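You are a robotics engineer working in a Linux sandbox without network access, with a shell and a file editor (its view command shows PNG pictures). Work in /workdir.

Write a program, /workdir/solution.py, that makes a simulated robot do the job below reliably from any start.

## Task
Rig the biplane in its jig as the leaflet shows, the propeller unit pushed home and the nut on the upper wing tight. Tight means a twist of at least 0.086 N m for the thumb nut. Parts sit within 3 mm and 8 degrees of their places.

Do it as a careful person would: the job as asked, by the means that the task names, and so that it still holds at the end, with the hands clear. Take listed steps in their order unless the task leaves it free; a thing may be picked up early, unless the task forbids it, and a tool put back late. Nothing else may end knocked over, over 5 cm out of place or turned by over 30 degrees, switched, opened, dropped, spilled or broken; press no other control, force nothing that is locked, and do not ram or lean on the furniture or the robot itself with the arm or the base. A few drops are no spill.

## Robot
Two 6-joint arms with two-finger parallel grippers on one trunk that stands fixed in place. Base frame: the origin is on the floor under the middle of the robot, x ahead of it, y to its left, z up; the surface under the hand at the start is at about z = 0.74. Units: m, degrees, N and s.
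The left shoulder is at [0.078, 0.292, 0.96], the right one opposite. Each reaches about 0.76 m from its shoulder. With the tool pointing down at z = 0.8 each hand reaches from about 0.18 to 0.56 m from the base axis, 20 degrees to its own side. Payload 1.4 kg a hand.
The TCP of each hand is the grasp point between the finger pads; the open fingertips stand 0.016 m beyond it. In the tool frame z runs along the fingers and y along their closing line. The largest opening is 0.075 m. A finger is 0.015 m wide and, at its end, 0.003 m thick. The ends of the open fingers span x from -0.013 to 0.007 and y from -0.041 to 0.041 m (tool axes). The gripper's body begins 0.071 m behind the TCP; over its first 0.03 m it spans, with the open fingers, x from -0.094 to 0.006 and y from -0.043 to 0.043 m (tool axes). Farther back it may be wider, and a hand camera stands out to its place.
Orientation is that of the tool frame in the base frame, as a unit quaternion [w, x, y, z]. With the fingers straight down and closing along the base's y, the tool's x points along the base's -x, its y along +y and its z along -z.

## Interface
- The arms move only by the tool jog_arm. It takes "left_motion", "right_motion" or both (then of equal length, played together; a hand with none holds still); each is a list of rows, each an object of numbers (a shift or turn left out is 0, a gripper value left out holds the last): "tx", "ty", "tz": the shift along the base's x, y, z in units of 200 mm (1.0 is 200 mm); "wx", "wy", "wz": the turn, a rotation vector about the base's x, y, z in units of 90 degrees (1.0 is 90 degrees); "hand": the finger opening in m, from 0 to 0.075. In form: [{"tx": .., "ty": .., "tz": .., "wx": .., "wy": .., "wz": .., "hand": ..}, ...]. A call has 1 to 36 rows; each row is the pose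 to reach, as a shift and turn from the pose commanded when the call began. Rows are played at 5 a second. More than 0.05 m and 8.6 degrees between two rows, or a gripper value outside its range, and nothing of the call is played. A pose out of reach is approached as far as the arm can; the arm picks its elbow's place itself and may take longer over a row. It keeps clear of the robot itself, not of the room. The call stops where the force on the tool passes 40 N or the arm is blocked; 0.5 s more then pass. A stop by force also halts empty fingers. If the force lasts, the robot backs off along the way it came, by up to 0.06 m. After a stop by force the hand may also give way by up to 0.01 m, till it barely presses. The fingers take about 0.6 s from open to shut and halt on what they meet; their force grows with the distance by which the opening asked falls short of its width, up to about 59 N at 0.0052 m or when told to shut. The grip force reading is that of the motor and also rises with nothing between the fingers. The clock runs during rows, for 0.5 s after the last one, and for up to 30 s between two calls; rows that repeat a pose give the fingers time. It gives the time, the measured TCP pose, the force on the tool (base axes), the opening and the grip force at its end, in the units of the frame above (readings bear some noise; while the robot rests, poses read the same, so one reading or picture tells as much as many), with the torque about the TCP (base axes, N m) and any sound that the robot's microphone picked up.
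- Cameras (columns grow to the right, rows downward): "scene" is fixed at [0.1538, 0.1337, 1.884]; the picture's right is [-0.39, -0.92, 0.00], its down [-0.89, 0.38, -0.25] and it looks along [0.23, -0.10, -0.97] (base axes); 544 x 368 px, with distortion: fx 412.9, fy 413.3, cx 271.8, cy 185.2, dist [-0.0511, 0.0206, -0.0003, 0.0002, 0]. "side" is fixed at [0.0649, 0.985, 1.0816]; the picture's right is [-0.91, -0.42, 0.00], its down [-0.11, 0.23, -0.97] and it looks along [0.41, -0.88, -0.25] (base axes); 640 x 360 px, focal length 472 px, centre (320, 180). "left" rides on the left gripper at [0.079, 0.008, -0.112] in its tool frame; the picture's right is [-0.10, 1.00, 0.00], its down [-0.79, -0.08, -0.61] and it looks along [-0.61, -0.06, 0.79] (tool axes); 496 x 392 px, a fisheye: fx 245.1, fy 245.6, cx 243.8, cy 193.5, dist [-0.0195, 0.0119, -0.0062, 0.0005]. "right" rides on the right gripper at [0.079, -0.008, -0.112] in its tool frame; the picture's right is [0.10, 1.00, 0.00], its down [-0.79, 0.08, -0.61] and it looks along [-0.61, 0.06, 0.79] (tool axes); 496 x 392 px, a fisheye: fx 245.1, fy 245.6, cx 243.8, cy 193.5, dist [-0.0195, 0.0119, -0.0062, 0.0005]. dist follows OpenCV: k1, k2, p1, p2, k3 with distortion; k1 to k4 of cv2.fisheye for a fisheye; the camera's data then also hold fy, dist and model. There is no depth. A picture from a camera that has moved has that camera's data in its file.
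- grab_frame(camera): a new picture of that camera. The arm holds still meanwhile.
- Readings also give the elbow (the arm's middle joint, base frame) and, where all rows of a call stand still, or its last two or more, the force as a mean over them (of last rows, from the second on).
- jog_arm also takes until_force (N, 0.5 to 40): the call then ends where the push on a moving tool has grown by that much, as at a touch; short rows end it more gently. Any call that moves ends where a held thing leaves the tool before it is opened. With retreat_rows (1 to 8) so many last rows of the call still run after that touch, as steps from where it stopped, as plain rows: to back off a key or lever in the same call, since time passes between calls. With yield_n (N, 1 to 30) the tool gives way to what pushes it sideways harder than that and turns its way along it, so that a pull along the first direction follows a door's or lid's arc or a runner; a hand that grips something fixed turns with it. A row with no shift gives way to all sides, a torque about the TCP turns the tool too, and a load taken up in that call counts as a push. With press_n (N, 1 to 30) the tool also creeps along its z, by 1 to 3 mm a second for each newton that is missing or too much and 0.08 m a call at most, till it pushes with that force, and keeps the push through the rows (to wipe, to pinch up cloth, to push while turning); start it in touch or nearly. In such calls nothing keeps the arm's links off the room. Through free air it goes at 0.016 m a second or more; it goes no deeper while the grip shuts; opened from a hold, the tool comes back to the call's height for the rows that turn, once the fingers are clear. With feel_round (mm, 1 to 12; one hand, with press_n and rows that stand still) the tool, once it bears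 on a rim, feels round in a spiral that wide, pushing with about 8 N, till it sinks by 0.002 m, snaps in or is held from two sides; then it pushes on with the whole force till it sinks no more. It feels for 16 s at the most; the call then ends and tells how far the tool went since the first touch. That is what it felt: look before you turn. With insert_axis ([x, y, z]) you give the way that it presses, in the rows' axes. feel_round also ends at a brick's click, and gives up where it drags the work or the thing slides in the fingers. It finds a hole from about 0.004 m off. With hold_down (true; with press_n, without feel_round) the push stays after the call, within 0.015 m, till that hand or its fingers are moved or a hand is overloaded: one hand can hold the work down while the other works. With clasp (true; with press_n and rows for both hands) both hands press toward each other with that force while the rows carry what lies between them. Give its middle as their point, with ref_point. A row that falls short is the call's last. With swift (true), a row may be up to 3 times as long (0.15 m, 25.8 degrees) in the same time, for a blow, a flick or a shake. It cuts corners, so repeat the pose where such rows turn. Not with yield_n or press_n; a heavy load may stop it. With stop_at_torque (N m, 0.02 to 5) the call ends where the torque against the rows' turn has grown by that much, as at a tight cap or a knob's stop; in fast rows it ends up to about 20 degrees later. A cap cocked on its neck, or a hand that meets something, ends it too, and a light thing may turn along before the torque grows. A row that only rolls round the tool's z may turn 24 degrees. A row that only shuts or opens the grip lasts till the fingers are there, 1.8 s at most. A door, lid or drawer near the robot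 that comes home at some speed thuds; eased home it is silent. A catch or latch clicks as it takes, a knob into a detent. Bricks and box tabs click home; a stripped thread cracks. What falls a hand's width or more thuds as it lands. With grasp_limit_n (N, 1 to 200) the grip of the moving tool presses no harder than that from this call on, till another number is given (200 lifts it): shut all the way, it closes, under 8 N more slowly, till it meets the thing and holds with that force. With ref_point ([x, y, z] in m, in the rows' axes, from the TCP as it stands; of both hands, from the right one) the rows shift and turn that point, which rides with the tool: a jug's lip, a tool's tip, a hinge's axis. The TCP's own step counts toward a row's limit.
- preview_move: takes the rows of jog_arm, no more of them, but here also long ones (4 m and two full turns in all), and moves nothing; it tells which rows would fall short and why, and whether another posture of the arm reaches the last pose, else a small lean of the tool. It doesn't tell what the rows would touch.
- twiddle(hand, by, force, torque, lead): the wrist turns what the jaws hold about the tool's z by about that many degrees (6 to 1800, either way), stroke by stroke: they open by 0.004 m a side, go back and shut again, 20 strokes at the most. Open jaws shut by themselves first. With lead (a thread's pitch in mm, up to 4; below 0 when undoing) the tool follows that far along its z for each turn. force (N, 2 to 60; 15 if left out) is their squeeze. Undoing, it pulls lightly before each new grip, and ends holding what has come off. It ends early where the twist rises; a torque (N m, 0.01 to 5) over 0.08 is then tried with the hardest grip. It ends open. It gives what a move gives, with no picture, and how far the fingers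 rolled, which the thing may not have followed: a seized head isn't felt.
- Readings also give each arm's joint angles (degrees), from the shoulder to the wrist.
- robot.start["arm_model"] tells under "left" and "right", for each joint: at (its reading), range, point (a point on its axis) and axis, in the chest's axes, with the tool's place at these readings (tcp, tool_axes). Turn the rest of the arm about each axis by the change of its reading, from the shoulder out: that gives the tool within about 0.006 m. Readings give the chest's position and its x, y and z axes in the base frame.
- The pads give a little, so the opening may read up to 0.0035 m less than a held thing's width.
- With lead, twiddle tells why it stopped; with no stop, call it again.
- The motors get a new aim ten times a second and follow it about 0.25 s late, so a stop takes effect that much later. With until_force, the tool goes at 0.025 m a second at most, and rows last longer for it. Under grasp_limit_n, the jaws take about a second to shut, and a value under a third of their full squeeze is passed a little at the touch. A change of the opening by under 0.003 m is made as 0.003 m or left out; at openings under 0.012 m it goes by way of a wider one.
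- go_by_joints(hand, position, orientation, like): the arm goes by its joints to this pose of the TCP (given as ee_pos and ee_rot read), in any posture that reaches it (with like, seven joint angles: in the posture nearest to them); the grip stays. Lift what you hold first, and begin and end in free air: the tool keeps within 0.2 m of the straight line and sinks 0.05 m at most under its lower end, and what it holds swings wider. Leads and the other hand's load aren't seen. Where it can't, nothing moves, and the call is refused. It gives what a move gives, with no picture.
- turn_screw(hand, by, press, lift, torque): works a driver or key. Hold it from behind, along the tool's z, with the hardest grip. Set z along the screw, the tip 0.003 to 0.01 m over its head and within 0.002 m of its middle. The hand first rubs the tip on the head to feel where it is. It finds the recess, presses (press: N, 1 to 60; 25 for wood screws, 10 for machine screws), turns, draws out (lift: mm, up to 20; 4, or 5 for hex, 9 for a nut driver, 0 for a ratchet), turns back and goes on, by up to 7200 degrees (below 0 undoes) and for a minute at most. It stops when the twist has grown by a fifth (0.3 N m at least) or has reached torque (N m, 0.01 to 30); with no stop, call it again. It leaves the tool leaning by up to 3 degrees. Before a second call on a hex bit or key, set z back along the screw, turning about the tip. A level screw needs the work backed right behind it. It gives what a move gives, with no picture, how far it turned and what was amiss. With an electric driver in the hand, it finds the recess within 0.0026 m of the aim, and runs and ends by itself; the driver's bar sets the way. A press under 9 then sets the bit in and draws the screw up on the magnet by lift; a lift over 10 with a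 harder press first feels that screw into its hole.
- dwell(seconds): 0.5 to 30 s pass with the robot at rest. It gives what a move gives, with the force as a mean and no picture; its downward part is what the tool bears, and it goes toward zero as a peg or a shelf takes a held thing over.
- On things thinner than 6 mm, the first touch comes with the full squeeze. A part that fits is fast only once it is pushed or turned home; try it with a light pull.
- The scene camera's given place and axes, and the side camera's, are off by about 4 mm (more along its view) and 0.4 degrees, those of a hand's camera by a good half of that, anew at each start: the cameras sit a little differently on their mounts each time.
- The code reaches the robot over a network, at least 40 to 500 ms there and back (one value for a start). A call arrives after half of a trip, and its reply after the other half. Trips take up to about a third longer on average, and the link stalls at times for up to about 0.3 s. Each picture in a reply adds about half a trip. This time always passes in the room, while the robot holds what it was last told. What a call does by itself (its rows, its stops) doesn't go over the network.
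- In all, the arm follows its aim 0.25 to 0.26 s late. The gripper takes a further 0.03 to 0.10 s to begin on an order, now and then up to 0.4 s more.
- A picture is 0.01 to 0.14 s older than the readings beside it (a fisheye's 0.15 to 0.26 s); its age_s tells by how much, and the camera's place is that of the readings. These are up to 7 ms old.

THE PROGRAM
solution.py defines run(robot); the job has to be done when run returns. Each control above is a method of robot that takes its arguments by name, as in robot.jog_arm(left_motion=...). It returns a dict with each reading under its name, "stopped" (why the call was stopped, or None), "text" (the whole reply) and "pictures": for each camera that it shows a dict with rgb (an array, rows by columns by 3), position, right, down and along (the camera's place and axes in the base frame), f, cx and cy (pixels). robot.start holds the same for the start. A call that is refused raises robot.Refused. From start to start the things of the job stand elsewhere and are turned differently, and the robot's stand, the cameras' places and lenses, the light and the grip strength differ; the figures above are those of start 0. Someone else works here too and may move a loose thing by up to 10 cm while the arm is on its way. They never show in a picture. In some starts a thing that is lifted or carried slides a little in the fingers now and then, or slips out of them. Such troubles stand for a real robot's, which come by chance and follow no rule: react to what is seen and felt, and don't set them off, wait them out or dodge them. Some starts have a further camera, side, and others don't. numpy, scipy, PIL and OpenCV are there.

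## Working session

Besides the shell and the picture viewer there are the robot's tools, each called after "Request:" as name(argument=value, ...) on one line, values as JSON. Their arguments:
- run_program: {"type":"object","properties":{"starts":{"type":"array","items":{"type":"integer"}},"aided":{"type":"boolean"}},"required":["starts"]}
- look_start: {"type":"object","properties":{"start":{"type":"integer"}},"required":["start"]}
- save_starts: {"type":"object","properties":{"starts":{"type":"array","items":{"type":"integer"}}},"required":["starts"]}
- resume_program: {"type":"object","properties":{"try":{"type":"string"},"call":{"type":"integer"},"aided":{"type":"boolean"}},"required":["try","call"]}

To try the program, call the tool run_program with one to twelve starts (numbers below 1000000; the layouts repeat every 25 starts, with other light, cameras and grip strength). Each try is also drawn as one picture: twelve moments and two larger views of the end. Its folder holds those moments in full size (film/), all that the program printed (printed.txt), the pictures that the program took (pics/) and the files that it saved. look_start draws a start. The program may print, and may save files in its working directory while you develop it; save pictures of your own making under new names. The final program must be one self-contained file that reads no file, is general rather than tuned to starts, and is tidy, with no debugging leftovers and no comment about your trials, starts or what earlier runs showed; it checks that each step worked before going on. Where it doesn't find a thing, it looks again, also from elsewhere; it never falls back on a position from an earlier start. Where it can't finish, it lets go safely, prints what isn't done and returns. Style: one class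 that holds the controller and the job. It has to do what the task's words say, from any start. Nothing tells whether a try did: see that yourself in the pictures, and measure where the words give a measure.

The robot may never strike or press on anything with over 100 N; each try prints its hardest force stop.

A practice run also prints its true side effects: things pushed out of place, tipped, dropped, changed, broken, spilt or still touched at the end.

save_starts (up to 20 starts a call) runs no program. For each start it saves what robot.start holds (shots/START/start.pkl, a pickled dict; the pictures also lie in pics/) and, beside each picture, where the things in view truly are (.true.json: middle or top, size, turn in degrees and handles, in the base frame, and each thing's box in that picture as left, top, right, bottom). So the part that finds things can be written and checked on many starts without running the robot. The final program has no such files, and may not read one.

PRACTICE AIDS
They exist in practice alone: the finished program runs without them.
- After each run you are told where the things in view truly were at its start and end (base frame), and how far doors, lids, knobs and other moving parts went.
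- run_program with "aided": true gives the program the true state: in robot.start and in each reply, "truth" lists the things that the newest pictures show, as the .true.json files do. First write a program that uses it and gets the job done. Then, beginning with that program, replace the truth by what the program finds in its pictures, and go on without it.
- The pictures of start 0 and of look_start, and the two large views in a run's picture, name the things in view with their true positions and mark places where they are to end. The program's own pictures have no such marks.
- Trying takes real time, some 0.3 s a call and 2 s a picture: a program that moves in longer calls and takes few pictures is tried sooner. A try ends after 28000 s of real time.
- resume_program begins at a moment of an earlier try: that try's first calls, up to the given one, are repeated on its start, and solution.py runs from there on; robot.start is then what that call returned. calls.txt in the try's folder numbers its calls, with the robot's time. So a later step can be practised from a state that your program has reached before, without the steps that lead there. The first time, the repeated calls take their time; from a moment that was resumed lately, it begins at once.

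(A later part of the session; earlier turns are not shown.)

```bash
cd /workdir && cat src/e_sense.py src/f_move.py
```

```text
class Rigger:
    """The controller of both arms and the job."""

    def __init__(self, robot):
        self.robot, self.rng = robot, np.random.default_rng(0)
        self.nodes, self.state, self.covariance = {}, np.zeros(0), np.zeros((0, 0))
        self.shapes = {name: build(entry[0]()) for name, entry in FIXTURES.items()}
        self.shapes.update({name: build(part.model(), 5) for name, part in PARTS.items()})
        self.pieces = [Bag(link=link, jaw=jaw, shape=build(solids, spacing)) for link, jaw, spacing, solids in robot_pieces()]
        self.present, self.fitted, self.arms = [], [], {}
        start = robot.start
        self.lenses = {camera: lens_of(start["pictures"][camera]) for camera in HANDS + ("scene",)}
        self.add_node("scene", None, camera_pose(start["pictures"]["scene"]), six((5, 5, 10), 0.5))
        for hand in HANDS:
            shoulder = np.add(start["chest position"], start["arm_model"][hand]["point"][0] * (X + Y))
            self.add_node(hand + " base", None, pose(shoulder), six(12, 1))
            errors = self.add_states(np.r_[np.array([1, 1.5, 1.5, 3, 3, 3, 0.01, 0.05, 0.1, 0.3, 0.4, 0.4]) * DEG, DRIFT])
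            self.state[errors][6:12] = np.array([0, 0.05, 0.1, 0.6, 0.7, 0.5]) * DEG
            self.arms[hand] = Bag(base=pose(shoulder), errors=errors, q=None, command=None, width=OPEN, opening=OPEN, load=None,
                                  grip=None, bias=np.zeros(6), band=DEAD_BAND.copy(), pulses=np.array([PULSE, PULSE]))
            mount = inverse(self.read_pose(start, hand)) @ camera_pose(start["pictures"][hand])
            self.add_node(hand, hand + " tool", mount, six(1.8, 0.22))
        self.note(start)
        for name in self.shapes:
            self.add_node(name, None, pose(), six(1, 1))

    # ---- what is believed

    def add_states(self, sigmas):
        span = slice(len(self.state), len(self.state) + len(sigmas))
        self.state = np.r_[self.state, 0 * sigmas]
        self.covariance = np.pad(self.covariance, (0, len(sigmas)))
        self.covariance[span, span] = np.diag(sigmas**2)
        return span

    def learn(self, before, rows, misses, weights):
        """A step of the filter's iterated update.  Gives the covariance that it would leave."""
        weighted = rows.T * weights
        learnt = np.linalg.solve(np.eye(len(before)) + self.covariance @ weighted @ rows, self.covariance)
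        self.state = before + learnt @ weighted @ (misses + rows @ (self.state - before))
        return (learnt + learnt.T) / 2

    def add_node(self, name, parent, anchor, sigmas):
        self.nodes[name] = Bag(parent=parent, anchor=anchor, span=self.add_states(sigmas))

    def put(self, name, place, sigmas, parent=None):
        """Starts anew with the belief that a thing is at a pose, lying still or riding with a parent."""
        node = self.nodes[name]
        node.parent, node.anchor = parent, place if parent is None else inverse(self.where(parent)) @ place
        self.state[node.span], self.covariance[node.span], self.covariance[:, node.span] = 0, 0, 0
        self.loosen(name, sigmas)
        if name not in self.present:
            self.present.append(name)

    def loosen(self, name, sigmas):
        """Allows for a thing having shifted and turned about its middle."""
        node = self.nodes[name]
        middle = self.shapes[name].middle if name in self.shapes else np.zeros(3)
        root = lever(-node.anchor[:3, :3] @ middle) * sigmas
        self.covariance[node.span, node.span] += root @ root.T

    def forget(self, name):
        if name in self.present:
            self.present.remove(name)

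    def held(self):
        return [arm.load for arm in self.arms.values()]

    def flex(self, hand, q):
        """How far the links truly are from the motors' angles."""
        offset, sag, drift = self.state[self.arms[hand].errors].reshape(3, 6)
        return offset + drift + sag * weight_torques(links(np.eye(4), q + offset))

    def frames(self, hand, q=None):
        q = self.arms[hand].q if q is None else q
        return links(self.where(hand + " base"), q + self.flex(hand, q))

    def reach(self, hand, tools):
        """The motors' angles that truly bring the tool to poses."""
        q = joints_for(self.where(hand + " base"), tools)
        return q - self.flex(hand, q - self.state[self.arms[hand].errors][:6])

    def where(self, name):
        if name.endswith(" tool"):
            return self.frames(name.split()[0])[6]
        node = self.nodes[name]
        own = shifted(node.anchor, self.state[node.span])
        return own if node.parent is None else self.where(node.parent) @ own

    def slopes(self, name):
        """How a thing shifts and turns about the origin with the filter's state."""
        if name is None:
            return np.zeros((6, len(self.state)))
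        if name.endswith(" tool"):
            hand = name.split()[0]
            frames, out = self.frames(hand), self.slopes(hand + " base")
            twists = screws(frames)
            out[:, self.arms[hand].errors] = np.hstack([twists, twists * weight_torques(frames), twists])
            return out
        node = self.nodes[name]
        out, axes = self.slopes(node.parent), np.eye(3) if node.parent is None else self.where(node.parent)[:3, :3]
        out[:, node.span] = lever(-self.where(name)[:3, 3]) @ np.kron(np.eye(2), axes)
        return out

    def middle(self, name):
        return apply(self.where(name), self.shapes[name].middle)

    def doubt(self, name, reference="jig", covariance=None):
        """By how much a thing or a tool may be off from where it is believed to be beside another."""
        point, radius = (self.middle(name), self.shapes[name].radius) if name in self.shapes else (self.where(name)[:3, 3], 0.03)
        slopes = np.r_[1, 1, 1, [0.6 * radius] * 3][:, None] * (lever(point) @ (self.slopes(name) - self.slopes(reference)))
        return np.sqrt(np.trace(slopes @ (self.covariance if covariance is None else covariance) @ slopes.T))

    @staticmethod
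    def read_pose(reply, hand):
        return pose(reply[hand + "_ee_pos"], Rotation.from_quat(np.roll(reply[hand + "_ee_rot"], -1)).as_rotvec())

    def note(self, reply):
        """Takes in the readings of a reply."""
        for hand, arm in self.arms.items():
            q = (np.delete(reply[hand + "_joint angles"], 2) - [0, 0, 90, 0, 90, 0]) * JOINT_SIGNS[hand] * DEG
            frames, weights = links(arm.base, q), 1 / six(0.1, 0.05)
            system = np.vstack([weights[:, None] * (lever(frames[6, :3, 3]) @ screws(frames)), np.eye(6) / (0.035 * DEG)])
            misses = np.r_[weights * difference(self.read_pose(reply, hand), frames[6]), np.zeros(6)]
            self.assume(hand, q + np.linalg.lstsq(system, misses, rcond=None)[0])
            arm.width = reply[hand + "_gripper_width"]

    def assume(self, hand, q):
        """Has the arm at these angles; what was learnt about its last posture fades with the way."""
        arm = self.arms[hand]
        way = 0 if arm.q is None else norm(q - arm.q)
        arm.q, drift = q, slice(arm.errors.stop - 6, arm.errors.stop)
        kept = np.exp(-way / 0.8 - 0.1 * min(way / (0.1 * DEG), 1)**2)
        self.state[drift] *= kept
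        self.covariance[drift] *= kept
        self.covariance[:, drift] *= kept
        self.covariance[drift, drift] += np.diag(DRIFT**2) * (1 - kept**2)
        self.loosen(hand + " base", six(0.3, 0) * np.sqrt(way))

    # ---- seeing

    def arm_bodies(self, hand):
        frames, half = self.frames(hand), self.arms[hand].width / 2
        return [(piece.shape, frames[piece.link] @ pose(piece.jaw * half * Y)) for piece in self.pieces]

    def bodies(self):
        """The shapes and poses of all that is known, and which of them have no edges to rely on."""
        bodies = [(self.shapes[name], self.where(name)) for name in self.present] + self.arm_bodies("left") + self.arm_bodies("right")
        return bodies, [i for i in range(len(bodies)) if i >= len(self.present) or self.present[i] == "leaflet"]

    def edges_of(self, camera, names, spacing):
        bodies, vague = self.bodies()
        wanted = [self.present.index(name) for name in names]
        return outline(bodies, wanted, self.lenses[camera], self.where(camera), spacing, [i for i in vague if i not in wanted])

    def edge_rows(self, camera, edges):
        """The edge points' pixels as now believed, and how they move along their normals with the state."""
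        groups = [(edges.body == i, self.present[i]) for i in np.unique(edges.body)]
        points = np.zeros_like(edges.point)
        for k, name in groups:
            points[k] = apply(self.where(name), edges.point[k])
        pixels, slopes = edge_slopes(self.lenses[camera], self.where(camera), points, edges.normal)
        rows, eye = np.zeros((len(points), len(self.state))), self.slopes(camera)
        for k, name in groups:
            rows[k] = slopes[k] @ (self.slopes(name) - eye)
        return pixels, slopes, rows

    def edge_noise(self, camera, edges, sigma=0.5):
        return (sigma**2 + (0.3 * MM * self.lenses[camera].focal[0] / edges.depth)**2) / edges.weight

    def shoot(self, camera):
        image = self.robot.grab_frame(camera=camera)["pictures"][camera]["rgb"].astype(np.float32)
        return Bag(camera=camera, lens=self.lenses[camera], image=image, tint=np.zeros(3), seen={})

    def render(self, shot, stride, name=None):
        """Pixels on a grid, all over the picture or round one thing, and what they are believed to show."""
        low, high = np.zeros(2), shot.lens.size
        if name:
            corners = project(shot.lens, apply(inverse(self.where(shot.camera)) @ self.where(name), self.shapes[name].corners))
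            low, high = np.clip([corners.min(0), corners.max(0) + 1], 0, high)
            stride = max(stride, int(np.sqrt(np.prod(high - low) / 3000)))
        pixels = np.stack(np.meshgrid(*(np.arange(int(a), int(b), stride) for a, b in zip(low, high))), -1)
        bodies, vague = self.bodies()
        hit = cast(bodies, self.where(shot.camera), rays_of(shot.lens, pixels.reshape(-1, 2)))
        hit.pixel, hit.grid, hit.area = pixels.reshape(-1, 2), pixels.shape[:2], stride**2
        hit.vague = np.isin(hit.body, vague) | ~in_picture(shot.lens, hit.pixel)
        hit.seen = tone(shot.image[hit.pixel[:, 1], hit.pixel[:, 0]]) - shot.tint
        return hit

    def balance(self, shot):
        """Finds the picture's brightness and colour cast."""
        hit = self.render(shot, 11)
        usable = (hit.body >= 0) & ~hit.vague
        if usable.sum() > 10:
            shot.tint = shot.tint + np.median(hit.seen[usable] - tone(hit.colour[usable]), 0)

    def fit(self, shot, names, least=0.3):
        """Fits things' edges to a picture and, if they fit well enough, learns from it.  Gives how well."""
        camera, before, covariance = shot.camera, self.state.copy(), self.covariance
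        scale = 1
        for _ in range(3):
            edges = self.edges_of(camera, names, 9)
            if len(edges.depth) < 6:
                break
            _, slopes, _ = self.edge_rows(camera, edges)
            relative = self.slopes(names[0]) - self.slopes(camera)
            loose = relative @ covariance @ relative.T
            spread = scale * np.sqrt(np.mean(((slopes @ loose) * slopes).sum(1)))
            if spread < 0.8:
                break
            step = best_step(match(shot.image, edges, int(min(3 * spread + 3, 48)), shot.tint), slopes, scale**2 * loose, self.rng)
            self.state = self.state + covariance @ relative.T @ np.linalg.solve(loose + 1e-12 * np.eye(6), step)
            if spread < 4:
                break
            scale *= 0.3
        for reach, sigmas in ((5, (2, 1.4, 1)), (3, (1, 0.7, 0.6))):
            edges = self.edges_of(camera, names, 5)
            if len(edges.depth) < 6:
                self.state = before
                return None
            match(shot.image, edges, reach, shot.tint)
            for sigma in sigmas:
                pixels, _, rows = self.edge_rows(camera, edges)
                miss, sure = choose(edges, ((pixels - edges.pixel) * edges.normal).sum(1), sigma)
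                learnt = self.learn(before, rows, miss, sure / self.edge_noise(camera, edges, sigma))
        counts = np.minimum(edges.contrast / 0.4, 1) * edges.weight
        for i in np.unique(edges.body):
            k = edges.body == i
            shot.seen[self.present[i]] = Bag(count=counts[k].sum(), fit=counts[k] @ sure[k] / (counts[k].sum() + 1e-9))
        quality = counts @ sure / (counts.sum() + 1)
        if quality >= least:
            self.covariance = learnt
        else:
            self.state = before
        return quality

    def find_fingers(self, shot):
        """Learns how a hand's camera sits from where it sees the rims of the fingers."""
        hand, before = shot.camera, self.state.copy()
        rims = np.array(FINGER_RIMS) * MM + self.arms[hand].width / 2 * Y
        rims = np.concatenate([rims, rims[:, ::-1] * [1, -1, 1]])
        points = apply(self.where(hand + " tool"), np.linspace(rims[:, :-1], rims[:, 1:], 9).reshape(9, -1, 3))
        middles = (points[1:] + points[:-1]).reshape(-1, 3) / 2
        sides = np.tile([tone(np.array(PAINTS["robot"])), [np.nan] * 3], (len(middles), 1, 1))
        for reach, sigma in ((9, 3), (6, 2), (4, 1.2), (3, 0.8)):
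            ways = np.diff(project(shot.lens, apply(inverse(self.where(hand)), points)), axis=0).reshape(-1, 2)
            normals = unit(ways)[:, ::-1] * [-1, 1]
            pixels, slopes = edge_slopes(shot.lens, self.where(hand), middles, normals)
            edges = match(shot.image, Bag(pixel=pixels, normal=normals, length=8 * norm(ways), sides=sides), reach, shot.tint)
            miss, sure = choose(edges, np.zeros(len(pixels)), sigma)
            learnt = self.learn(before, slopes @ (self.slopes(hand + " tool") - self.slopes(hand)), miss, sure / sigma**2)
        self.covariance = learnt

    def look(self, camera):
        """Takes a picture and learns from all the things that it shows."""
        shot = self.shoot(camera)
        self.balance(shot)
        parts = [name for name in self.present if name in PARTS]
        for name in parts:
            self.loosen(name, six(0.04, 0.03))
        doubts = {name: self.doubt(name) for name in self.present if name != "jig"}
        steady = ["jig"] + [name for name in doubts if doubts[name] < 1.5 * MM and name not in self.held() + ["leaflet"]]
        shot.quality = self.fit(shot, steady)
        self.balance(shot)
        for name in sorted(doubts, key=lambda name: name in PARTS):
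            if name not in steady:
                self.fit(shot, [name], 0.4)
        for name in parts:
            if name in shot.seen and shot.seen[name].count > 8 and (shot.seen[name].fit < 0.35 or name in self.held()):
                self.refit(shot, name)
        return shot

    def refit(self, shot, name):
< truncated lines 274-300 >
...s whether it was found."""
        shape, part, eye = self.shapes[name], PARTS[name], self.where(shot.camera)
        evidence, behind = self.evidence(shot, name)
        spots = apply(eye, rays_of(shot.lens, behind.pixel + 0.5) * behind.depth[:, None])
        odds = np.maximum(cv2.blur(evidence[part.paint], (2, 2)).ravel() - 0.8, 0)**2
        odds *= (norm(np.maximum(np.abs(spots - self.middle("bench")) - np.ptp(self.shapes["bench"].corners, axis=0) / 2, 0)) < 0.12)
        if near is not None:
            odds *= norm(spots - near) < shape.radius + 0.06
        if odds.sum() < 4:
            return False
        terrain, some = self.terrain(), self.rng.permutation(len(shape.skin))[:120]
        points, paints = shape.skin[some], shape.skin_paints[some]

        def rest(places):
            world = apply(places, points)
            places[:, 2, 3] += (np.maximum(height_at(terrain, world), TABLE) - world[..., 2]).max(1)
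            return places

        def merit(places):
            pixels = np.rint(project(shot.lens, apply(inverse(eye) @ places, points)) / 2 - 0.25).astype(int)
            u, v = np.clip(pixels, 0, np.array(behind.grid[::-1]) - 1).transpose(2, 0, 1)
            return sum(evidence[paint][v[:, paints == paint], u[:, paints == paint]].sum(1) for paint in set(paints))

        choices = []
        for up in part.ups:
            n = 2500
            places = turned(Z, self.rng.uniform(0, 2 * np.pi, n)) @ upright(up)
            spot, anchor = spots[self.rng.choice(len(odds), n, p=odds / odds.sum())], self.rng.choice(points[paints == part.paint], n)
            ray = eye[:3, 3] - spot
            for _ in range(2):
                held = (places @ np.c_[anchor, np.ones(n)][..., None])[:, :3, 0]
                lift = np.clip(held[:, 2] - spot[:, 2], 0, 0.08) / ray[:, 2]
                places[:, :3, 3] += spot + lift[:, None] * ray - held
                places = rest(places)
            for size in (1, 0.6, 0.35, 0.2):
                elite = places[np.argsort(-merit(places))[:30]]
                steps = self.rng.normal(size=(360, 6)) * six((5, 5, 0), (5, 5, 12)) * size
                centred = shifted(np.repeat(elite, 12, 0) @ pose(shape.middle), steps) @ pose(-shape.middle)
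                places = np.concatenate([elite, rest(centred)])
            choices.append(self.try_pose(shot, name, places[merit(places).argmax()], evidence))
        best = max(choices, key=lambda choice: choice.merit)
        self.forget(name)
        if best.merit > 0:
            self.put(name, best.place, six(1, 2))
            self.covariance[self.nodes[name].span, self.nodes[name].span] += best.covariance
        return best.merit > 0

    def try_pose(self, shot, name, place, evidence):
        """Fits a part from a guessed pose, leaving the beliefs about all else as they are, and rates it."""
        span, coarse = self.nodes[name].span, max(1, norm(place[:3, 3] - self.where(shot.camera)[:3, 3]) / 0.5)
        self.put(name, place, six((3 * coarse, 3 * coarse, 1.5), (4, 4, 6)))
        state, covariance = self.state.copy(), self.covariance.copy()
        quality = self.fit(shot, [name], 0) or 0
        hit = self.render(shot, 1, name)
        own = (hit.body == self.present.index(name)) & in_picture(shot.lens, hit.pixel)
        paints, (u, v) = np.array(self.shapes[name].paints)[hit.face[own]], hit.pixel[own].T // 2
        total = sum(evidence[paint][v[paints == paint], u[paints == paint]].sum() for paint in set(paints))
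        choice = Bag(place=self.where(name), covariance=self.covariance[span, span], merit=(total - 0.4 * own.sum()) * hit.area * quality)
        self.state, self.covariance = state, covariance
        return choice

    # ---- moving

    def terrain(self, *without, extra=()):
        """The height map of the room, the fixtures and the parts that lie still."""
        room = [box(-100, 135, -480, 480, 0, 905, "grey"), box(-100, 1020, -920, 920, 0, 600, "grey")]
        bodies = [(build(room), pose())]
        if "bench" in self.present:
            (x0, y0, _), (x1, _, _) = self.shapes["bench"].corners.min(0) / MM, self.shapes["bench"].corners.max(0) / MM
            beyond = [box(x1 + 20, x1 + 300, -900, 900, 0, 900, "grey"), box(x0 - 100, x1, y0 - 600, y0 - 25, 0, 30, "grey"),
                      box(x1 - 190, x1, y0 - 600, y0 - 50, 0, 300, "grey")]
            bodies.append((build(beyond), self.where("bench")))
        bodies += [(self.shapes[name], self.where(name)) for name in self.present if name not in list(without) + self.held()]
        return height_map(bodies + list(extra))

    def skins(self, hand, frames, width, load=True):
        """The skin points of an arm at many postures, piece by piece, the coarsest first, with their spacing."""
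        for piece in sorted(self.pieces, key=lambda piece: -piece.shape.spacing):
            yield piece, frames[..., piece.link, :, :] @ pose(np.multiply.outer(piece.jaw * width / 2, Y))
        name = self.arms[hand].load
        if name and load:
            yield Bag(link=6, jaw=0, shape=self.shapes[name]), frames[..., 6, :, :] @ inverse(self.where(hand + " tool")) @ self.where(name)

    def fits(self, hand, q, terrain, margin, width=None, load=True, floor=None):
        """Which postures keep a margin from the terrain to the sides and, unless given a floor margin, below."""
        width = max(self.arms[hand].width, self.arms[hand].opening) if width is None else width
        good = joint_room(q) > 0
        index = np.flatnonzero(good)
        frames, alive = self.frames(hand, q[index]), np.ones(len(index), bool)
        for piece, places in self.skins(hand, frames, np.broadcast_to(width, len(q))[index], load):
            if piece.link > 1 and alive.any():
                spacing, points = piece.shape.spacing, apply(places[alive], piece.shape.skin)
                below = (margin if floor is None else floor) + 0.25 * max(spacing - 5 * MM, 0)
                alive[alive] = (points[..., 2] - height_at(terrain, points, margin + 0.45 * spacing)).min(1) > below
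        good[index] = alive
        return good

    def apart(self, hand, q, gap=0.025, other_q=None):
        """Which postures keep a gap from the other arm."""
        other, good = OTHER[hand], np.ones(len(q), bool)
        tree = cKDTree(np.vstack([apply(place, piece.shape.skin) for piece, place in self.skins(other, self.frames(other, other_q), np.array(OPEN))]))
        for piece, places in self.skins(hand, self.frames(hand, q), np.full(len(q), self.arms[hand].opening)):
            shape, need = piece.shape, gap + 0.3 * piece.shape.spacing
            close = np.flatnonzero(good & (tree.query(apply(places, shape.middle))[0] < shape.radius + need))
            if len(close):
                points = apply(places[close], shape.skin[::max(1, int((0.012 / shape.spacing)**2))])
                good[close] = tree.query(points, distance_upper_bound=need)[0].min(1) >= need
        return good

    def send(self, hand, targets, opening=None, **options):
        """Plays commanded joint angles as rows.  Gives whether all were played."""
        arm, tools = self.arms[hand], []
        arm.opening = arm.opening if opening is None else opening
        for target in np.clip(targets, JOINT_LOW - 2.5 * DEG, JOINT_HIGH + 2.5 * DEG):
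            ends = links(arm.base, np.array([tools[-1] if tools else arm.command, target]))[:, 6]
            step = difference(*ends)
            count = int(max(norm(step[:3]) / 0.046, norm(step[3:]) / (8 * DEG))) + 1
            tools += list(np.linspace(tools[-1] if tools else arm.command, target, count + 1)[1:])
        for first in range(0, len(tools), 36):
            batch = np.array(tools[first:first + 36])
            origin, rows = links(arm.base, arm.command)[6], []
            for tool in links(arm.base, batch)[:, 6]:
                row = difference(tool, origin) / six(200, 90)
                rows.append(dict(zip(("tx", "ty", "tz", "wx", "wy", "wz"), map(float, row)), hand=float(arm.opening)))
            reply = self.robot.jog_arm(**{hand + "_motion": rows}, **options)
            self.note(reply)
            arm.command = batch[-1]
            if reply["stopped"] or "out of reach" in reply["text"]:
                self.resume(hand, arm.q)
                return False
        return True

    def resume(self, hand, q):
        """Goes to a posture by an absolute order, so that the commanded pose is known again."""
        arm = self.arms[hand]
        tool = links(arm.base, q)[6]
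        like = np.insert(q / DEG * JOINT_SIGNS[hand] + [0, 0, 90, 0, 90, 0], 2, 0)
        turn = np.roll(Rotation.from_matrix(tool[:3, :3]).as_quat(), 1)
        try:
            self.note(self.robot.go_by_joints(hand=hand, position=tool[:3, 3].tolist(), orientation=turn.tolist(), like=like.tolist()))
            arm.command = q
        except self.robot.Refused:
            arm.command = arm.q

    def glide(self, hand, path, pace=1.0, opening=None):
        """Goes through postures, leading each joint by its friction, and comes to rest without a push left."""
        arm, rows = self.arms[hand], []
        path = np.vstack([arm.q, path])
        tools = links(arm.base, path)[:, 6]
        lengths = [max(norm(step[:3]) / 0.036, norm(step[3:]) / (6 * DEG), np.abs(b - a).max() / (6 * DEG))
                   for step, a, b in zip(map(difference, tools[1:], tools[:-1]), path[:-1], path[1:])]
        marks = np.r_[0, np.cumsum(lengths) + 1e-9 * np.arange(1, len(path))]
        count = int(1.35 * marks[-1] / pace) + 2
        times = np.linspace(0, 1, count + 1)
        times = marks[-1] * (times - 0.3 * np.sin(2 * np.pi * times) / np.pi)
        goals = np.stack([np.interp(times, marks, joint) for joint in path.T], 1)
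        ahead = np.clip(np.diff(goals, axis=0) / np.diff(times)[:, None] * min(marks[-1], 1) / (0.3 * DEG), -1, 1)
        rows = goals[1:] + arm.bias + ahead * arm.band
        done = self.send(hand, list(rows) + [rows[-1]] * 2 + [path[-1] + arm.bias], opening)
        if done:
            self.learn_friction(hand, path[-1], ahead[-1] * (np.abs(path[-1] - path[-2]) > 1 * DEG))
        return done

    def learn_friction(self, hand, goal, ways):
        """Corrects the leads by how far the joints that ran these ways fell short of a goal."""
        arm = self.arms[hand]
        short = np.clip(goal - arm.q, -1 * DEG, 1 * DEG) * (np.abs(ways) > 0.99)
        arm.bias = arm.bias + 0.2 * short
        arm.band = np.clip(arm.band + 0.2 * short * ways, 0.5 * DEAD_BAND, 2 * DEAD_BAND)

    def route_is_free(self, hand, path, terrain, margin):
        """Whether a path of postures is free, with a margin that narrows toward its two ends."""
        q = np.vstack([np.linspace(a, b, int(np.abs(b - a).max() / (1.2 * DEG)) + 2) for a, b in zip(path[:-1], path[1:])])
        tips = self.frames(hand, q)[:, 6, :3, 3]
        ends = np.minimum(norm(tips - tips[0]), norm(tips - tips[-1]))
        near, far = q[(ends > 0.008) & (ends <= 0.05)], q[ends > 0.05]
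        return (self.fits(hand, far, terrain, margin).all() and self.fits(hand, near, terrain, 0.002).all()
                and self.apart(hand, q[ends > 0.008][::2], 0.018).all())

    def travel(self, hand, goal, terrain=None):
        """Goes to a posture by a free way.  Gives whether it got there."""
        terrain = terrain or self.terrain()
        start, margin = self.arms[hand].q, 0.012 + min(2 * self.doubt(hand + " tool"), 0.03)
        back, home = np.array([0, -1, 0.2, 0.8, 0, 0]), PARKED * [np.sign(self.arms[hand].base[1, 3]), 1, 1, 1, 1, 1]
        for attempt in range(90):
            vias = []
            if attempt:
                wild = min(attempt / 30, 1.5) * (attempt > 4)
                for end in (start, goal):
                    via = end + back * DEG * (5 * attempt if attempt <= 4 else self.rng.uniform(4, 30)) + self.rng.normal(size=6) * 8 * DEG * wild
                    vias.append(np.clip(via, JOINT_LOW + 0.02, JOINT_HIGH - 0.02))
                if attempt > 20 and attempt % 2:
                    vias.insert(1, np.r_[np.mean(vias, 0)[0], home[1:4], np.mean(vias, 0)[4:]] + self.rng.normal(size=6) * 8 * DEG)
            if self.route_is_free(hand, [start] + vias + [goal], terrain, margin):
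                return self.glide(hand, vias + [goal])
        return False

    def park(self, hand):
        home = PARKED * [np.sign(self.arms[hand].base[1, 3]), 1, 1, 1, 1, 1]
        return norm(self.arms[hand].q - home) < 0.1 or self.travel(hand, home)

    def viewpoints(self, hand, target, names, reference="jig", distances=(0.13, 0.22)):
        """Free postures for a hand's camera to look at a point, those first that would tell most about some things."""
        n, arm, terrain = 2500, self.arms[hand], self.terrain()
        offset = target - arm.base[:3, 3]
        turns = (turned(Z, np.arctan2(offset[1], offset[0])) @ turned(Y, self.rng.uniform(10, 120, n) * DEG)
                 @ turned(Z, self.rng.uniform(-70, 70, n) * DEG) @ turned(X, self.rng.uniform(-115, 115, n) * DEG) @ FLANGE)
        rays = unit(np.c_[self.rng.uniform(-0.45, 0.45, n), self.rng.uniform(-0.65, -0.15, n), np.ones(n)])
        local = apply(self.nodes[hand].anchor, rays * self.rng.uniform(*distances, n)[:, None])
        turns[:, :3, 3] = target - (turns[:, :3, :3] @ local[..., None])[..., 0]
        q = self.reach(hand, turns)
        q = q[joint_room(q) > 4 * DEG][:900]
        q = q[self.fits(hand, q, terrain, 0.014 + min(2 * self.doubt(hand + " tool"), 0.03))][:150]
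        q = q[self.apart(hand, q, 0.04)][:30]
        nearby = [name for name in self.present if name in names + [reference]
                  or name not in ("bench", "leaflet") and norm(self.middle(name) - target) < 0.2]
        here, state, covariance, costs = arm.q, self.state, self.covariance, []
        for posture in q:
            self.state, self.covariance, arm.q = state.copy(), covariance.copy(), here
            self.assume(hand, posture)
            learnt = self.forecast(hand, nearby)
            costs.append(sum(self.doubt(name, reference, learnt) for name in names) * (1 + 0.04 * norm(posture - here)))
        self.state, self.covariance, arm.q = state, covariance, here
        return q[np.argsort(costs)]

    def forecast(self, camera, names):
        """The covariance that a picture of these things would leave."""
        edges = self.edges_of(camera, names, 10)
        if not len(edges.depth):
            return self.covariance
        rows = self.edge_rows(camera, edges)[2]
        weighted = rows.T * np.minimum(edges.contrast / 0.5, 1)**2 / self.edge_noise(camera, edges)
        return np.linalg.solve(np.eye(len(self.state)) + self.covariance @ weighted @ rows, self.covariance)

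    def view(self, hand, target, names, **options):
        """Brings a hand's camera to a good place for a look at a point.  Gives whether it got there."""
        return any(self.travel(hand, q) for q in self.viewpoints(hand, target, names, **options)[:4])
```

```bash
cd /workdir && cat src/a_geometry.py | sed -n 1,184p; cat /tmp/x1.py
```

```text
"""Rigs the wooden biplane in its jig.

Every thing on the bench has a small model made of convex solids.  One Kalman
filter holds the poses of all things and the errors of both arms and is fed
with the models' edges as found in the pictures.  Grips, views and paths are
planned on a height map, and the soft joints are nudged until a part stands
over its seat.  Lengths are in m and angles in rad, but the models are in mm.
"""
import itertools
from types import SimpleNamespace as Bag

import cv2
import numpy as np
from scipy.spatial import ConvexHull, cKDTree
from scipy.spatial.transform import Rotation

MM, DEG = 1e-3, np.pi / 180
X, Y, Z = np.eye(3)
HANDS = ("left", "right")
OTHER = {"left": "right", "right": "left"}


# ---------------------------------------------------------------- geometry

def norm(v):
    return np.linalg.norm(v, axis=-1)


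def unit(v):
    return v / (norm(v)[..., None] + 1e-12)


def skew(v):
    """The matrices of the cross product with v."""
    v = np.asarray(v, float)
    m = np.zeros(v.shape + (3,))
    m[..., 2, 1], m[..., 0, 2], m[..., 1, 0] = v[..., 0], v[..., 1], v[..., 2]
    return m - m.swapaxes(-1, -2)


def pose(place=(0, 0, 0), turn=(0, 0, 0)):
    """Poses (4 by 4) from places and rotation vectors."""
    place, turn = np.broadcast_arrays(np.asarray(place, float), np.asarray(turn, float))
    angle = np.sqrt((turn * turn).sum(-1))[..., None, None] + 1e-12
    k = skew(turn) / angle
    m = np.zeros(place.shape[:-1] + (4, 4))
    m[..., :3, :3] = np.eye(3) + np.sin(angle) * k + (1 - np.cos(angle)) * (k @ k)
    m[..., :3, 3], m[..., 3, 3] = place, 1
    return m


def turned(axis, angle):
    return pose(turn=np.multiply.outer(angle, axis))


def from_axes(x, y, z, place):
    m = pose(place + 0 * x)
    m[..., :3, :3] = np.stack([x, y, z], -1)
    return m


def upright(up):
    """The shortest turn that points a direction upward."""
    axis = np.cross(unit(np.array(up, float)), Z)
    return turned(unit(axis) if norm(axis) > 1e-6 else X, np.arctan2(norm(axis), unit(np.array(up, float))[2]))


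def inverse(m):
    out = np.zeros(m.shape)
    out[..., :3, :3] = m[..., :3, :3].swapaxes(-1, -2)
    out[..., :3, 3:] = -out[..., :3, :3] @ m[..., :3, 3:]
    out[..., 3, 3] = 1
    return out


def apply(m, points):
    """Points (n by 3) or one point, moved by one pose or by many."""
    points = np.asarray(points, float)
    if points.ndim == 1:
        return m[..., :3, :3] @ points + m[..., :3, 3]
    return points @ m[..., :3, :3].swapaxes(-1, -2) + m[..., None, :3, 3]


def rotvec(m):
    return Rotation.from_matrix(m[..., :3, :3]).as_rotvec()


def shifted(m, step):
    """The pose m, shifted and turned about its own origin by six numbers."""
    out = pose(turn=step[..., 3:]) @ m
    out[..., :3, 3] = m[..., :3, 3] + step[..., :3]
    return out


def difference(to, start):
    """The six numbers that take one pose to another."""
    return np.r_[to[:3, 3] - start[:3, 3], rotvec(to @ inverse(start))]


def lever(point):
    """Takes a shift and turn about the origin to the same about a point."""
    m = np.eye(6)
    m[:3, 3:] = -skew(point)
    return m


def pick(u, count):
    """Whole numbers under a count from numbers between -1 and 1."""
    return np.minimum((u + 1) / 2 * count, count - 1).astype(int)


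def six(shift, turn):
    """Six numbers from shifts in mm and turns in degrees."""
    return np.r_[np.broadcast_to(shift, 3) * MM, np.broadcast_to(turn, 3) * DEG]


# -------------------------------------------------------------------- arms

UPPER_ARM, FOREARM, WRIST, TOOL = 0.264, (0.245, 0.06), 0.074, (0.1664, 0.044)
JOINT_PLACES = [(0, 0, 0), (0.02, 0, 0), (0, 0, UPPER_ARM), (FOREARM[0], 0, FOREARM[1]), (WRIST, 0, 0), (0, 0, 0)]
JOINT_AXES = np.array([Z, Y, Y, Y, Z, X])
JOINT_SIGNS = {"left": np.array([-1, 1, 1, 1, 1, -1]), "right": np.array([1, 1, 1, 1, -1, 1])}
JOINT_LOW = np.array([-110, -70, -63, -85, -78, -115]) * DEG
JOINT_HIGH = np.array([110, 110, 78, 85, 78, 115]) * DEG
FLANGE = pose((TOOL[0], 0, -TOOL[1]), 90 * DEG * Y)
STIFFNESS = np.array([80, 80, 80, 10, 10, 10.0])
DEAD_BAND = np.array([0.45, 1.4, 0.9, 1.15, 1.1, 0.8]) * DEG
PULSE = np.array([0.95, 2.6, 1.5, 1.5, 1.55, 1.15]) * DEG
PULSE_GAIN = np.array([0.38, 0.7, 0.45, 0.42, 0.45, 0.42])
SCATTER = np.array([0.06, 0.2, 0.22, 0.12, 0.07, 0.07]) * DEG


def links(base, q):
    """The frames of the six links and of the tool."""
    out = [base]
    for j in range(6):
        out.append(out[-1] @ pose(JOINT_PLACES[j], q[..., j, None] * JOINT_AXES[j]))
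    return np.stack(out[1:] + [out[-1] @ FLANGE], -3)


def screws(frames):
    """How the tool moves about the origin with each joint (6 by 6)."""
    axes = (frames[..., :6, :3, :3] @ JOINT_AXES[:, :, None])[..., 0]
    return np.concatenate([np.cross(frames[..., :6, :3, 3], axes), axes], -1).swapaxes(-1, -2)


def weight_torques(frames):
    """What the arm's own weight asks of each joint."""
    masses = [(0, 0, 0, 0), (1.3, 0, 0, 0.13), (1.0, 0.12, 0, 0.03), (0.45, 0.04, 0, 0.02), (0.4, 0.02, 0, 0.02), (0.8, 0.075, 0, -0.005)]
    twists, total, out = screws(frames), 0, []
    for j in reversed(range(6)):
        force = -9.81 * masses[j][0] * Z
        moment = np.cross(apply(frames[..., j, :, :], masses[j][1:]), force)
        total = total + np.concatenate([force + 0 * moment, moment], -1)
        out.append((twists[..., j] * total).sum(-1))
    return np.stack(out[::-1], -1)


def joints_for(base, tool):
    """The joint angles of tool poses; out of reach the elbow's is beyond its range."""
    m = inverse(base) @ tool
    wrist = m[..., :3, 3] - TOOL[0] * m[..., :3, 2] - TOOL[1] * m[..., :3, 0]
    q1 = np.arctan2(wrist[..., 1], wrist[..., 0])
    m = turned(Z, -q1) @ m
    along, across = m[..., :3, 2], m[..., :3, 1]
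    q5 = np.arcsin(np.clip(along[..., 1], -1, 1))
    pitch = np.arctan2(-along[..., 2], along[..., 0])
    sin, cos = np.sin(pitch), np.cos(pitch)
    level = across[..., 1] * np.cos(q5) - (across[..., 0] * cos - across[..., 2] * sin) * np.sin(q5)
    q6 = np.arctan2(across[..., 0] * sin + across[..., 2] * cos, level)
    r = np.hypot(wrist[..., 0], wrist[..., 1]) - JOINT_PLACES[1][0] - WRIST * cos
    z = wrist[..., 2] + WRIST * sin
    forearm = np.hypot(*FOREARM)
    bend = np.arccos(np.clip((r * r + z * z - UPPER_ARM**2 - forearm**2) / (2 * UPPER_ARM * forearm), -1, 1))
    q2 = np.arctan2(r, z) - np.arctan2(forearm * np.sin(bend), UPPER_ARM + forearm * np.cos(bend))
    q3 = bend - np.arctan2(*FOREARM)
    return np.stack([q1, q2, q3, pitch - q2 - q3, q5, q6], -1)


def joint_room(q):
    """How far the joints are from the nearest end of a range."""
    return np.minimum(q - JOINT_LOW, JOINT_HIGH - q).min(-1)




class Trial(Dev):
    def trial(self, resumed):
        hand = "left"; arm = self.arms[hand]
        home = arm.q.copy()
        home[1] -= 2 * DEG
        self.glide(hand, [home])
        home = arm.q.copy()
        rng = np.random.default_rng(1)
        for label, mask, a0, a1, n, hold in (("all", [1,1,1,1,1,1], 1.5, 0.7, 16, 1), ("no2", [1,0,1,1,1,1], 1.5, 0.7, 16, 1), ("no23", [1,0,0,1,1,1], 1.5, 0.7, 16, 1),
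                                 ("no23 long", [1,0,0,1,1,1], 1.6, 0.7, 32, 1), ("no23 hi", [1,0,0,1,1,1], 2.2, 0.9, 16, 1), ("no23 slow", [1,0,0,1,1,1], 1.3, 0.5, 16, 2)):
            errs = []
            mask = np.array(mask)
            for k in range(8):
                goal = np.where(mask, home + rng.uniform(-0.4, 0.4, 6) * DEG, arm.q)
                amps = np.repeat(np.linspace(a0, a1, n) * (-1.0)**np.arange(n), hold)
                before = arm.q
                self.send(hand, list(goal + amps[:, None] * PULSE * mask) + [goal])
                errs.append(np.r_[(arm.q - goal) / DEG, (goal - before) / DEG])
            errs = np.array(errs)
            log(label, "mean", errs[:, :6].mean(0), "sd", errs[:, :6].std(0), "slope", np.array([np.polyfit(errs[:, 6 + j], errs[:, j], 1)[0] if mask[j] else 0 for j in range(6)]))
```

```bash
cd /workdir && sed -n 270,302p src/e_sense.py; cat src/b_models.py
```

```text
                self.refit(shot, name)
        return shot

    def refit(self, shot, name):
        """Tries whether a part fits a picture clearly better if it is taken to have moved."""
        covariance, seen = self.covariance.copy(), shot.seen[name]
        least = max(1.25 * seen.fit, 0.38)
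        for sigmas in (six(0.7, 1.5), six(3, 7))[:1 + (seen.fit < 0.35)]:
            self.loosen(name, sigmas)
            if (self.fit(shot, [name], least) or 0) >= least:
                return
        self.covariance, shot.seen[name] = covariance, seen

    @staticmethod
    def sees(shot, name):
        """Whether a picture bears out that a thing is where it is believed to be."""
        return name in shot.seen and shot.seen[name].count > 5 and shot.seen[name].fit > 0.3

    def evidence(self, shot, name):
        """For each of a part's paints, how much better each pixel fits it than what lies behind; and that scene."""
        self.forget(name)
        behind = self.render(shot, 2)
        expected = tone(behind.colour).reshape(behind.grid + (3,))
        seen = tone(cv2.blur(shot.image, (2, 2), anchor=(0, 0))[::2, ::2]) - shot.tint
        usual = np.nan_to_num([mismatch(seen, np.roll(expected, (i, j), (0, 1))) for i, j in ((0, 0), (1, 0), (-1, 0), (0, 1), (0, -1))], nan=3).min(0)
        usable = ~behind.vague.reshape(behind.grid)
        return {paint: np.clip(np.minimum(usual, 6) - np.minimum(mismatch(seen, tone(0.9 * np.array(PAINTS[paint]))), 6), -4, 4) * usable
                for paint in set(self.shapes[name].paints)}, behind

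    def search(self, shot, name, near=None):
        """Looks for a loose part in a picture, anywhere on the bench or near a point.  Gives whether it was found."""
        shape, part, eye = self.shapes[name], PARTS[name], self.where(shot.camera)
        evidence, behind = self.evidence(shot, name)
# ------------------------------------------------------------------ models

PAINTS = dict(
    green=(100, 140, 112), mdf=(200, 145, 85), burnt=(62, 34, 20), grey=(66, 66, 74), red=(205, 62, 55),
    cream=(240, 235, 210), blue=(52, 92, 190), birch=(215, 180, 120), walnut=(130, 75, 35), yellow=(225, 195, 40),
    steel=(190, 190, 195), orange=(225, 110, 35), black=(40, 40, 42), hole=(30, 22, 20), paper=(225, 222, 215),
    robot=(80, 77, 77))
BOTH = (-1, 1)


def hull(points, paint, side=None, axis=2):
    """A convex solid; its faces that don't look along the axis may have another paint."""
    return np.array(points, float), paint, side, axis


def prism(outline, a, b, paint, side=None, axis=2):
    return hull([np.insert(np.array(p, float), axis, h) for h in (a, b) for p in outline], paint, side, axis)


def box(x0, x1, y0, y1, z0, z1, paint, side=None, axis=2):
    return hull(list(itertools.product((x0, x1), (y0, y1), (z0, z1))), paint, side, axis)


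def ring(u, v, r, n=12):
    return [(u + r * np.cos(a), v + r * np.sin(a)) for a in (np.arange(n) + 0.5) * 2 * np.pi / n]


def oblong(u, v, du, dv):
    return [(u + i * du, v + j * dv) for i in BOTH for j in BOTH]


def mirrored(outline):
    return [(u, k * v) for u, v in outline for k in BOTH]


def rod(u, v, r, a, b, paint, axis=2, n=8):
    return prism(ring(u, v, r, n), a, b, paint, None, axis)


def mark(outline, level, paint, axis=2):
    """A patch of paint, or a hole's mouth, on a face."""
    return prism(outline, level - 0.03, level + 0.03, paint, "flat", axis)


def bench():
    return [box(-150, 332, -469, 488.6, -25, 0, "green")]


def jig():
    plate, top, post, thick, wide, notch, ears = 8.6, 44.8, 80, 3, 16, 58.4, 63.5
    solids = [box(-68, 135.7, -110, 110, 0, plate, "mdf"),
              box(post - thick, post + thick, -wide, wide, plate, notch, "mdf", "burnt", 0)]
    for k in BOTH:
        solids += [box(-24, 24, k * 50, k * 60, plate, top, "mdf", "burnt", 1),
                   rod(-12, k * 55, 1.8, top, 52.6, "steel"),
                   prism([(k * 5.9, notch), (k * wide, notch), (k * wide, ears), (k * 10.3, ears)], post - thick, post + thick, "mdf", "burnt", 0)]
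        solids += [mark(ring(0, 26.8, 9.1, 14), k * y, "burnt", 1) for y in (50, 60)]
        solids += [mark(ring(x, k * 100, 3.6, 8), plate, "steel") for x in (-58, 126)]
    return solids


def rack():
    x0, x1, plate = -32.8, 201.3, 4.9
    return [box(x0, x1, -69.8, 69.8, 0, plate, "grey")] + [box(x0, x1, k * 32, k * 40, plate, 14.7, "grey") for k in BOTH]


def stand():
    plate, x0, x1, wide, top = 4.7, -26.8, -18.8, 22, 43.6
    solids = [box(-90.8, 79.1, -46, 46, 0, plate, "grey"), box(x0, x1, -wide, wide, plate, top, "grey"),
              box(54.1, 60, -16, 16, plate, 58.4, "grey")]
    for k in BOTH:
        solids += [box(x0, x1, k * 13.9, k * wide, top, 50.6, "grey"), mark(ring(-10.9, k * 32.1, 3.2, 8), plate, "steel")]
    return solids


def tray():
    plate = 5
    return [box(-154.8, 44.7, -67.7, 67.7, 0, plate, "grey"), box(-15, 15, -56, 56, plate, 15.5, "grey"),
            box(-133.8, -115.8, -8.8, 8.8, plate, 19.6, "grey"), box(-113.8, -104, -4.8, 4.8, plate, 24.7, "grey")]


def leaflet():
    return [prism([(x + k, z) for x, z in ((-68, 0), (15, 290)) for k in (0, 3)], -211, 211, "paper", None, 1)]


def wing(paint):
    return prism(mirrored([(-26, 128), (-20, 137), (-6, 140), (14, 138), (26, 130)]), 0, 4, paint)


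def lower_wing():
    top, middle, span, long, inner, socket, slot, wide = 4, -2, 96, 11.5, 8.2, 11, 2, 5
    solids = [wing("red")]
    for k in BOTH:
        solids += [box(-22, 22, k * 14.3, k * 17.2, top, 8.2, "burnt"), mark(oblong(-12, k * 55, 2.2, 2.2), top, "hole")]
        for j in BOTH:
            solids += [box(middle - long, middle + long, k * span + j * slot, k * span + j * wide, top, socket, "burnt"),
                       box(middle + j * inner, middle + j * long, k * span - slot, k * span + slot, top, socket, "birch", "burnt")]
    return solids


def upper_wing():
    top = 4
    solids = [wing("cream")]
    for k in BOTH:
        solids += [mark(oblong(k * 9, 0, 2.2, 2.2), top, "hole"), mark(oblong(0, k * 96, 10.3, 2), top, "hole"),
                   mark([(-24, k * 48.5), (-24, k * 59.8), (24, k * 79.5), (24, k * 68)], top, "red")]
    return solids


def tailplane():
    top = 3
    return [prism(mirrored([(-19, 16.3), (-12.2, 46), (-2.2, 54), (11.8, 54), (19, 46)]), 0, top, "red"),
            mark(oblong(0, 0, 6.4, 1.6), top, "hole")] + [mark(oblong(k * 13, 0, 1.6, 1.6), top, "hole") for k in BOTH]


def fuselage():
    nose, waist, boom, end, wide, slim, top, belly, under, chin = -55.2, 40, 75.6, 137.7, 13, 7.4, 28.2, -5, 13.1, -4.5
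    axle, low, track = -40.4, -23.7, 31.9
    sides = [[(nose, 0), (waist, 0), (waist, top), (-32, top), (nose, 25.3)],
             [(nose, 0), (nose, chin), (-29, belly), (-26.5, 0)],
             [(26.5, 0), (30, belly), (waist, belly), (waist, 0)]]
    solids = [prism(outline, -wide, wide, "blue", None, 1) for outline in sides]
    solids += [hull([(x, k * w, z) for x, w, z0 in ((waist, wide, belly), (boom, slim, under)) for k in BOTH for z in (z0, top)], "blue"),
               box(boom, end, -slim, slim, under, top, "blue"),
               rod(-11, 0, 2.2, top, 64, "steel"), rod(7, 0, 2, top, 56, "birch"),
               mark(ring(31.4, 0, 7.9, 14), top, "grey"), mark(oblong(118.5, 0, 5.1, 1.5), top, "hole"),
               mark(oblong(0, 11, 6.6, 7.2), nose, "hole", 0)]
    for k in BOTH:
        solids += [rod(118.5 + k * 13, 0, 1.6, top, 32, "birch", n=6), mark(oblong(-6.7, 11.5, 46.5, 1.7), k * wide, "cream", 1),
                   rod(axle, low, 13.8, k * (track - 2.1), k * (track + 2.1), "black", 1, 14),
                   mark(ring(axle, low, 8, 10), k * (track + 2.1), "cream", 1),
                   prism([(k * 4, chin), (k * 7.5, chin), (k * (track - 2.1), low + 3.6), (k * (track - 2.1), low)], axle - 4.3, axle + 4.3, "walnut", None, 0)]
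    return solids


def strut():
    tab, wide, waist, foot, lower, upper, head = 7.8, 11.4, 6, 7.5, 24.8, 41.8, 54.6
    pieces = [[(6, 0), (tab, 2), (tab, foot)], [(wide, foot), (wide, 16), (waist, lower)], [(waist, lower), (waist, upper)],
              [(waist, upper), (wide, 51.2), (wide, head)], [(tab, head), (tab, 57.4), (6, 60)]]
    return [prism([(k * w, z) for w, z in piece for k in BOTH], -1.5, 1.5, "walnut", "burnt", 1) for piece in pieces]


def fin():
    root, half = 15.9, 1.5
    return [prism([(-13.5, root), (-5.1, 40.6), (4, 50.7), (16.1, 49.9), (21.3, 36), (18.5, root)], -half, half, "cream", None, 1),
            box(-6, 6, -half, half, 0, root, "cream")] + [mark(oblong(10.9, 32.4, 3.2, 14.6), k * half, "red", 1) for k in BOTH]


def propeller():
    front = -21
    blades = [hull([(-28 + i * dx + j * 0.8, k * y, k * i * dz) for y, dx, dz in ((3, 1.5, 3), (24, 2, 5), (48, 1, 2.5)) for i in BOTH for j in BOTH], "orange")
              for k in BOTH]
    return [box(front, 0, -10.5, 10.5, -10, 10, "steel"), box(0, 12.8, -6, 6, -6, 6, "birch", "burnt"),
            rod(0, 0, 4.1, -33, front, "orange", 0, 10)] + blades


def pylon():
    top = 22
    return [prism([(i * x, j * y) for x, y in ((17, 4.4), (15.4, 6)) for i in BOTH for j in BOTH], 0, top, "birch")] + [
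        mark(oblong(k * 9, 0, 2.3, 2.3), z, "hole") for k in BOTH for z in (0, top)]


def nut():
    top = 13
    return [rod(0, 0, 9.5, 0, top, "yellow", n=20)] + [mark(ring(0, 0, 2, 8), z, "hole") for z in (0, top)]


def finger(k, *corners):
    """A piece of a finger from corners (x, inner y, outer y, z)."""
    return hull([(x, k * y, z) for x, inner, outer, z in corners for y in (inner, outer)], "robot")


FINGER_RIMS = [[(-6, 0.2, 14), (-13.6, 0.2, 5.4), (-17.8, 0.1, 0), (-46, 2.4, -27.2)],
               [(6.6, 24.5, -53.2), (6.4, 11.2, -21.1), (5.9, 7.3, -9.2), (6.7, 2.5, 13.9)]]


def robot_pieces():
    """Each piece of an arm: its link (6 is the tool), its jaw, the spacing of its skin, its solids."""
    pieces = []
    for k in BOTH:
        pieces += [(6, k, 2.5, [finger(k, (7, 0, 3, 16), (-6, 0, 3, 16), (7, 0, 5.8, 0), (-18.5, 0, 5, 0))]),
                   (6, k, 6, [finger(k, (7, 0, 5.8, 0), (-18.5, 0, 5, 0), (7, 0, 14.5, -28), (-48, 2, 11, -28))]),
                   (6, k, 14, [finger(k, (8, 0, 14.5, -28), (-48, 2, 11, -28), (8, 6, 27, -56), (-94, 6, 22, -42), (-94, 6, 33, -66), (0, 6, 30, -66))])]
    camera = prism([(88, -105), (70, -119), (84, -137), (102, -123)], -19, 19, "robot", None, 1)
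    return pieces + [(6, 0, 14, [box(-94, 7, -43, 43, -95, -57, "robot")]), (6, 0, 7, [camera]),
                     (6, 0, 12, [box(-15, 80, -10, 10, -133, -118, "robot")]), (6, 0, 24, [rod(-44, 0, 33, -195, -95, "robot")]),
                     (3, 0, 30, [box(-35, 105, -38, 38, -35, 75, "robot")]),
                     (2, 0, 40, [prism([(-35, -35), (-35, 35), (50, 95), (245, 95), (245, 25), (40, -35)], -40, 40, "robot", None, 1)]),
                     (1, 0, 50, [box(-38, 38, -48, 48, 60, 295, "robot")])]


def skin_of(corners, spacing):
    """Points all over a convex solid."""
    points = []
    for triangle in corners[ConvexHull(corners).simplices]:
        n = int(2 * norm(triangle - np.roll(triangle, 1, 0)).max() / spacing) + 1
        i, j = np.triu_indices(n + 1)
        points.append(np.c_[i, j - i, n - j] / n @ triangle)
    points = np.vstack(points)
    order = np.argsort(-norm(points - corners.mean(0)))
    tree, taken, kept = cKDTree(points), np.zeros(len(points), bool), []
    for i in order:
        if not taken[i]:
            kept.append(i)
            taken[tree.query_ball_point(points[i], 0.75 * spacing)] = True
    return points[kept]


def build(solids, spacing=None):
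    """Faces, edges and, given a spacing, skin points of a model."""
    shape = Bag(solids=[], paints=[], spacing=spacing and spacing * MM)
    corners, planes, edges, flat, skin = [], [], [], [], []
    for points, paint, side, axis in solids:
        points, own = points * MM, []
        for plane in ConvexHull(points).equations:
            if not any(plane[:3] @ other[:3] > 0.99999 for other in own):
                own.append(plane)
        own = np.array(own)
        on = np.abs(points @ own[:, :3].T + own[:, 3]) < 2e-6
        for a, b in itertools.combinations(range(len(own)), 2):
            shared = np.flatnonzero(on[:, a] & on[:, b])
            if len(shared) > 1:
                along = points[shared] @ np.cross(own[a, :3], own[b, :3])
                i, j = shared[along.argmin()], shared[along.argmax()]
                if norm(points[i] - points[j]) > 0.4 * MM:
                    edges.append((len(corners) + i, len(corners) + j, len(planes) + a, len(planes) + b))
        shape.paints += [side if side in PAINTS and abs(plane[axis]) < 0.9 else paint for plane in own]
        shape.solids.append(Bag(faces=slice(len(planes), len(planes) + len(own)), points=points, flat=side == "flat"))
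        flat += [side == "flat"] * len(own)
        corners += list(points)
        planes += list(own)
        if spacing and side != "flat":
            skin += [(point, paint) for point in skin_of(points, shape.spacing)]
    shape.corners, shape.edges, planes = np.array(corners), np.array(edges), np.array(planes)
    shape.normals, shape.offsets = planes[:, :3], -planes[:, 3]
    shape.colours = np.array([PAINTS[paint] for paint in shape.paints], float)
    first, second = shape.edges[:, 2:].T
    shape.sharp = ((shape.normals[first] * shape.normals[second]).sum(1) < 0.8) & ~np.array(flat)[first]
    shape.centres = np.array([(s.points.min(0) + s.points.max(0)) / 2 for s in shape.solids])
    shape.radii = np.array([norm(s.points - c).max() for s, c in zip(shape.solids, shape.centres)])
    shape.middle = (shape.corners.min(0) + shape.corners.max(0)) / 2
    shape.radius = norm(shape.corners - shape.middle).max()
    shape.skin, shape.skin_paints = np.array([point for point, _ in skin]), np.array([paint for _, paint in skin])
    return shape




def touches(shape, points, margin):
    """Which points lie within a margin of a model."""
    flat, found = points.reshape(-1, 3), np.zeros(points.size // 3, bool)
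    near = np.flatnonzero(((flat > shape.corners.min(0) - margin) & (flat < shape.corners.max(0) + margin)).all(1))
    for solid in shape.solids:
        if not solid.flat:
            found[near] |= (flat[near] @ shape.normals[solid.faces].T < shape.offsets[solid.faces] + margin).all(1)
    return found.reshape(points.shape[:-1])
```

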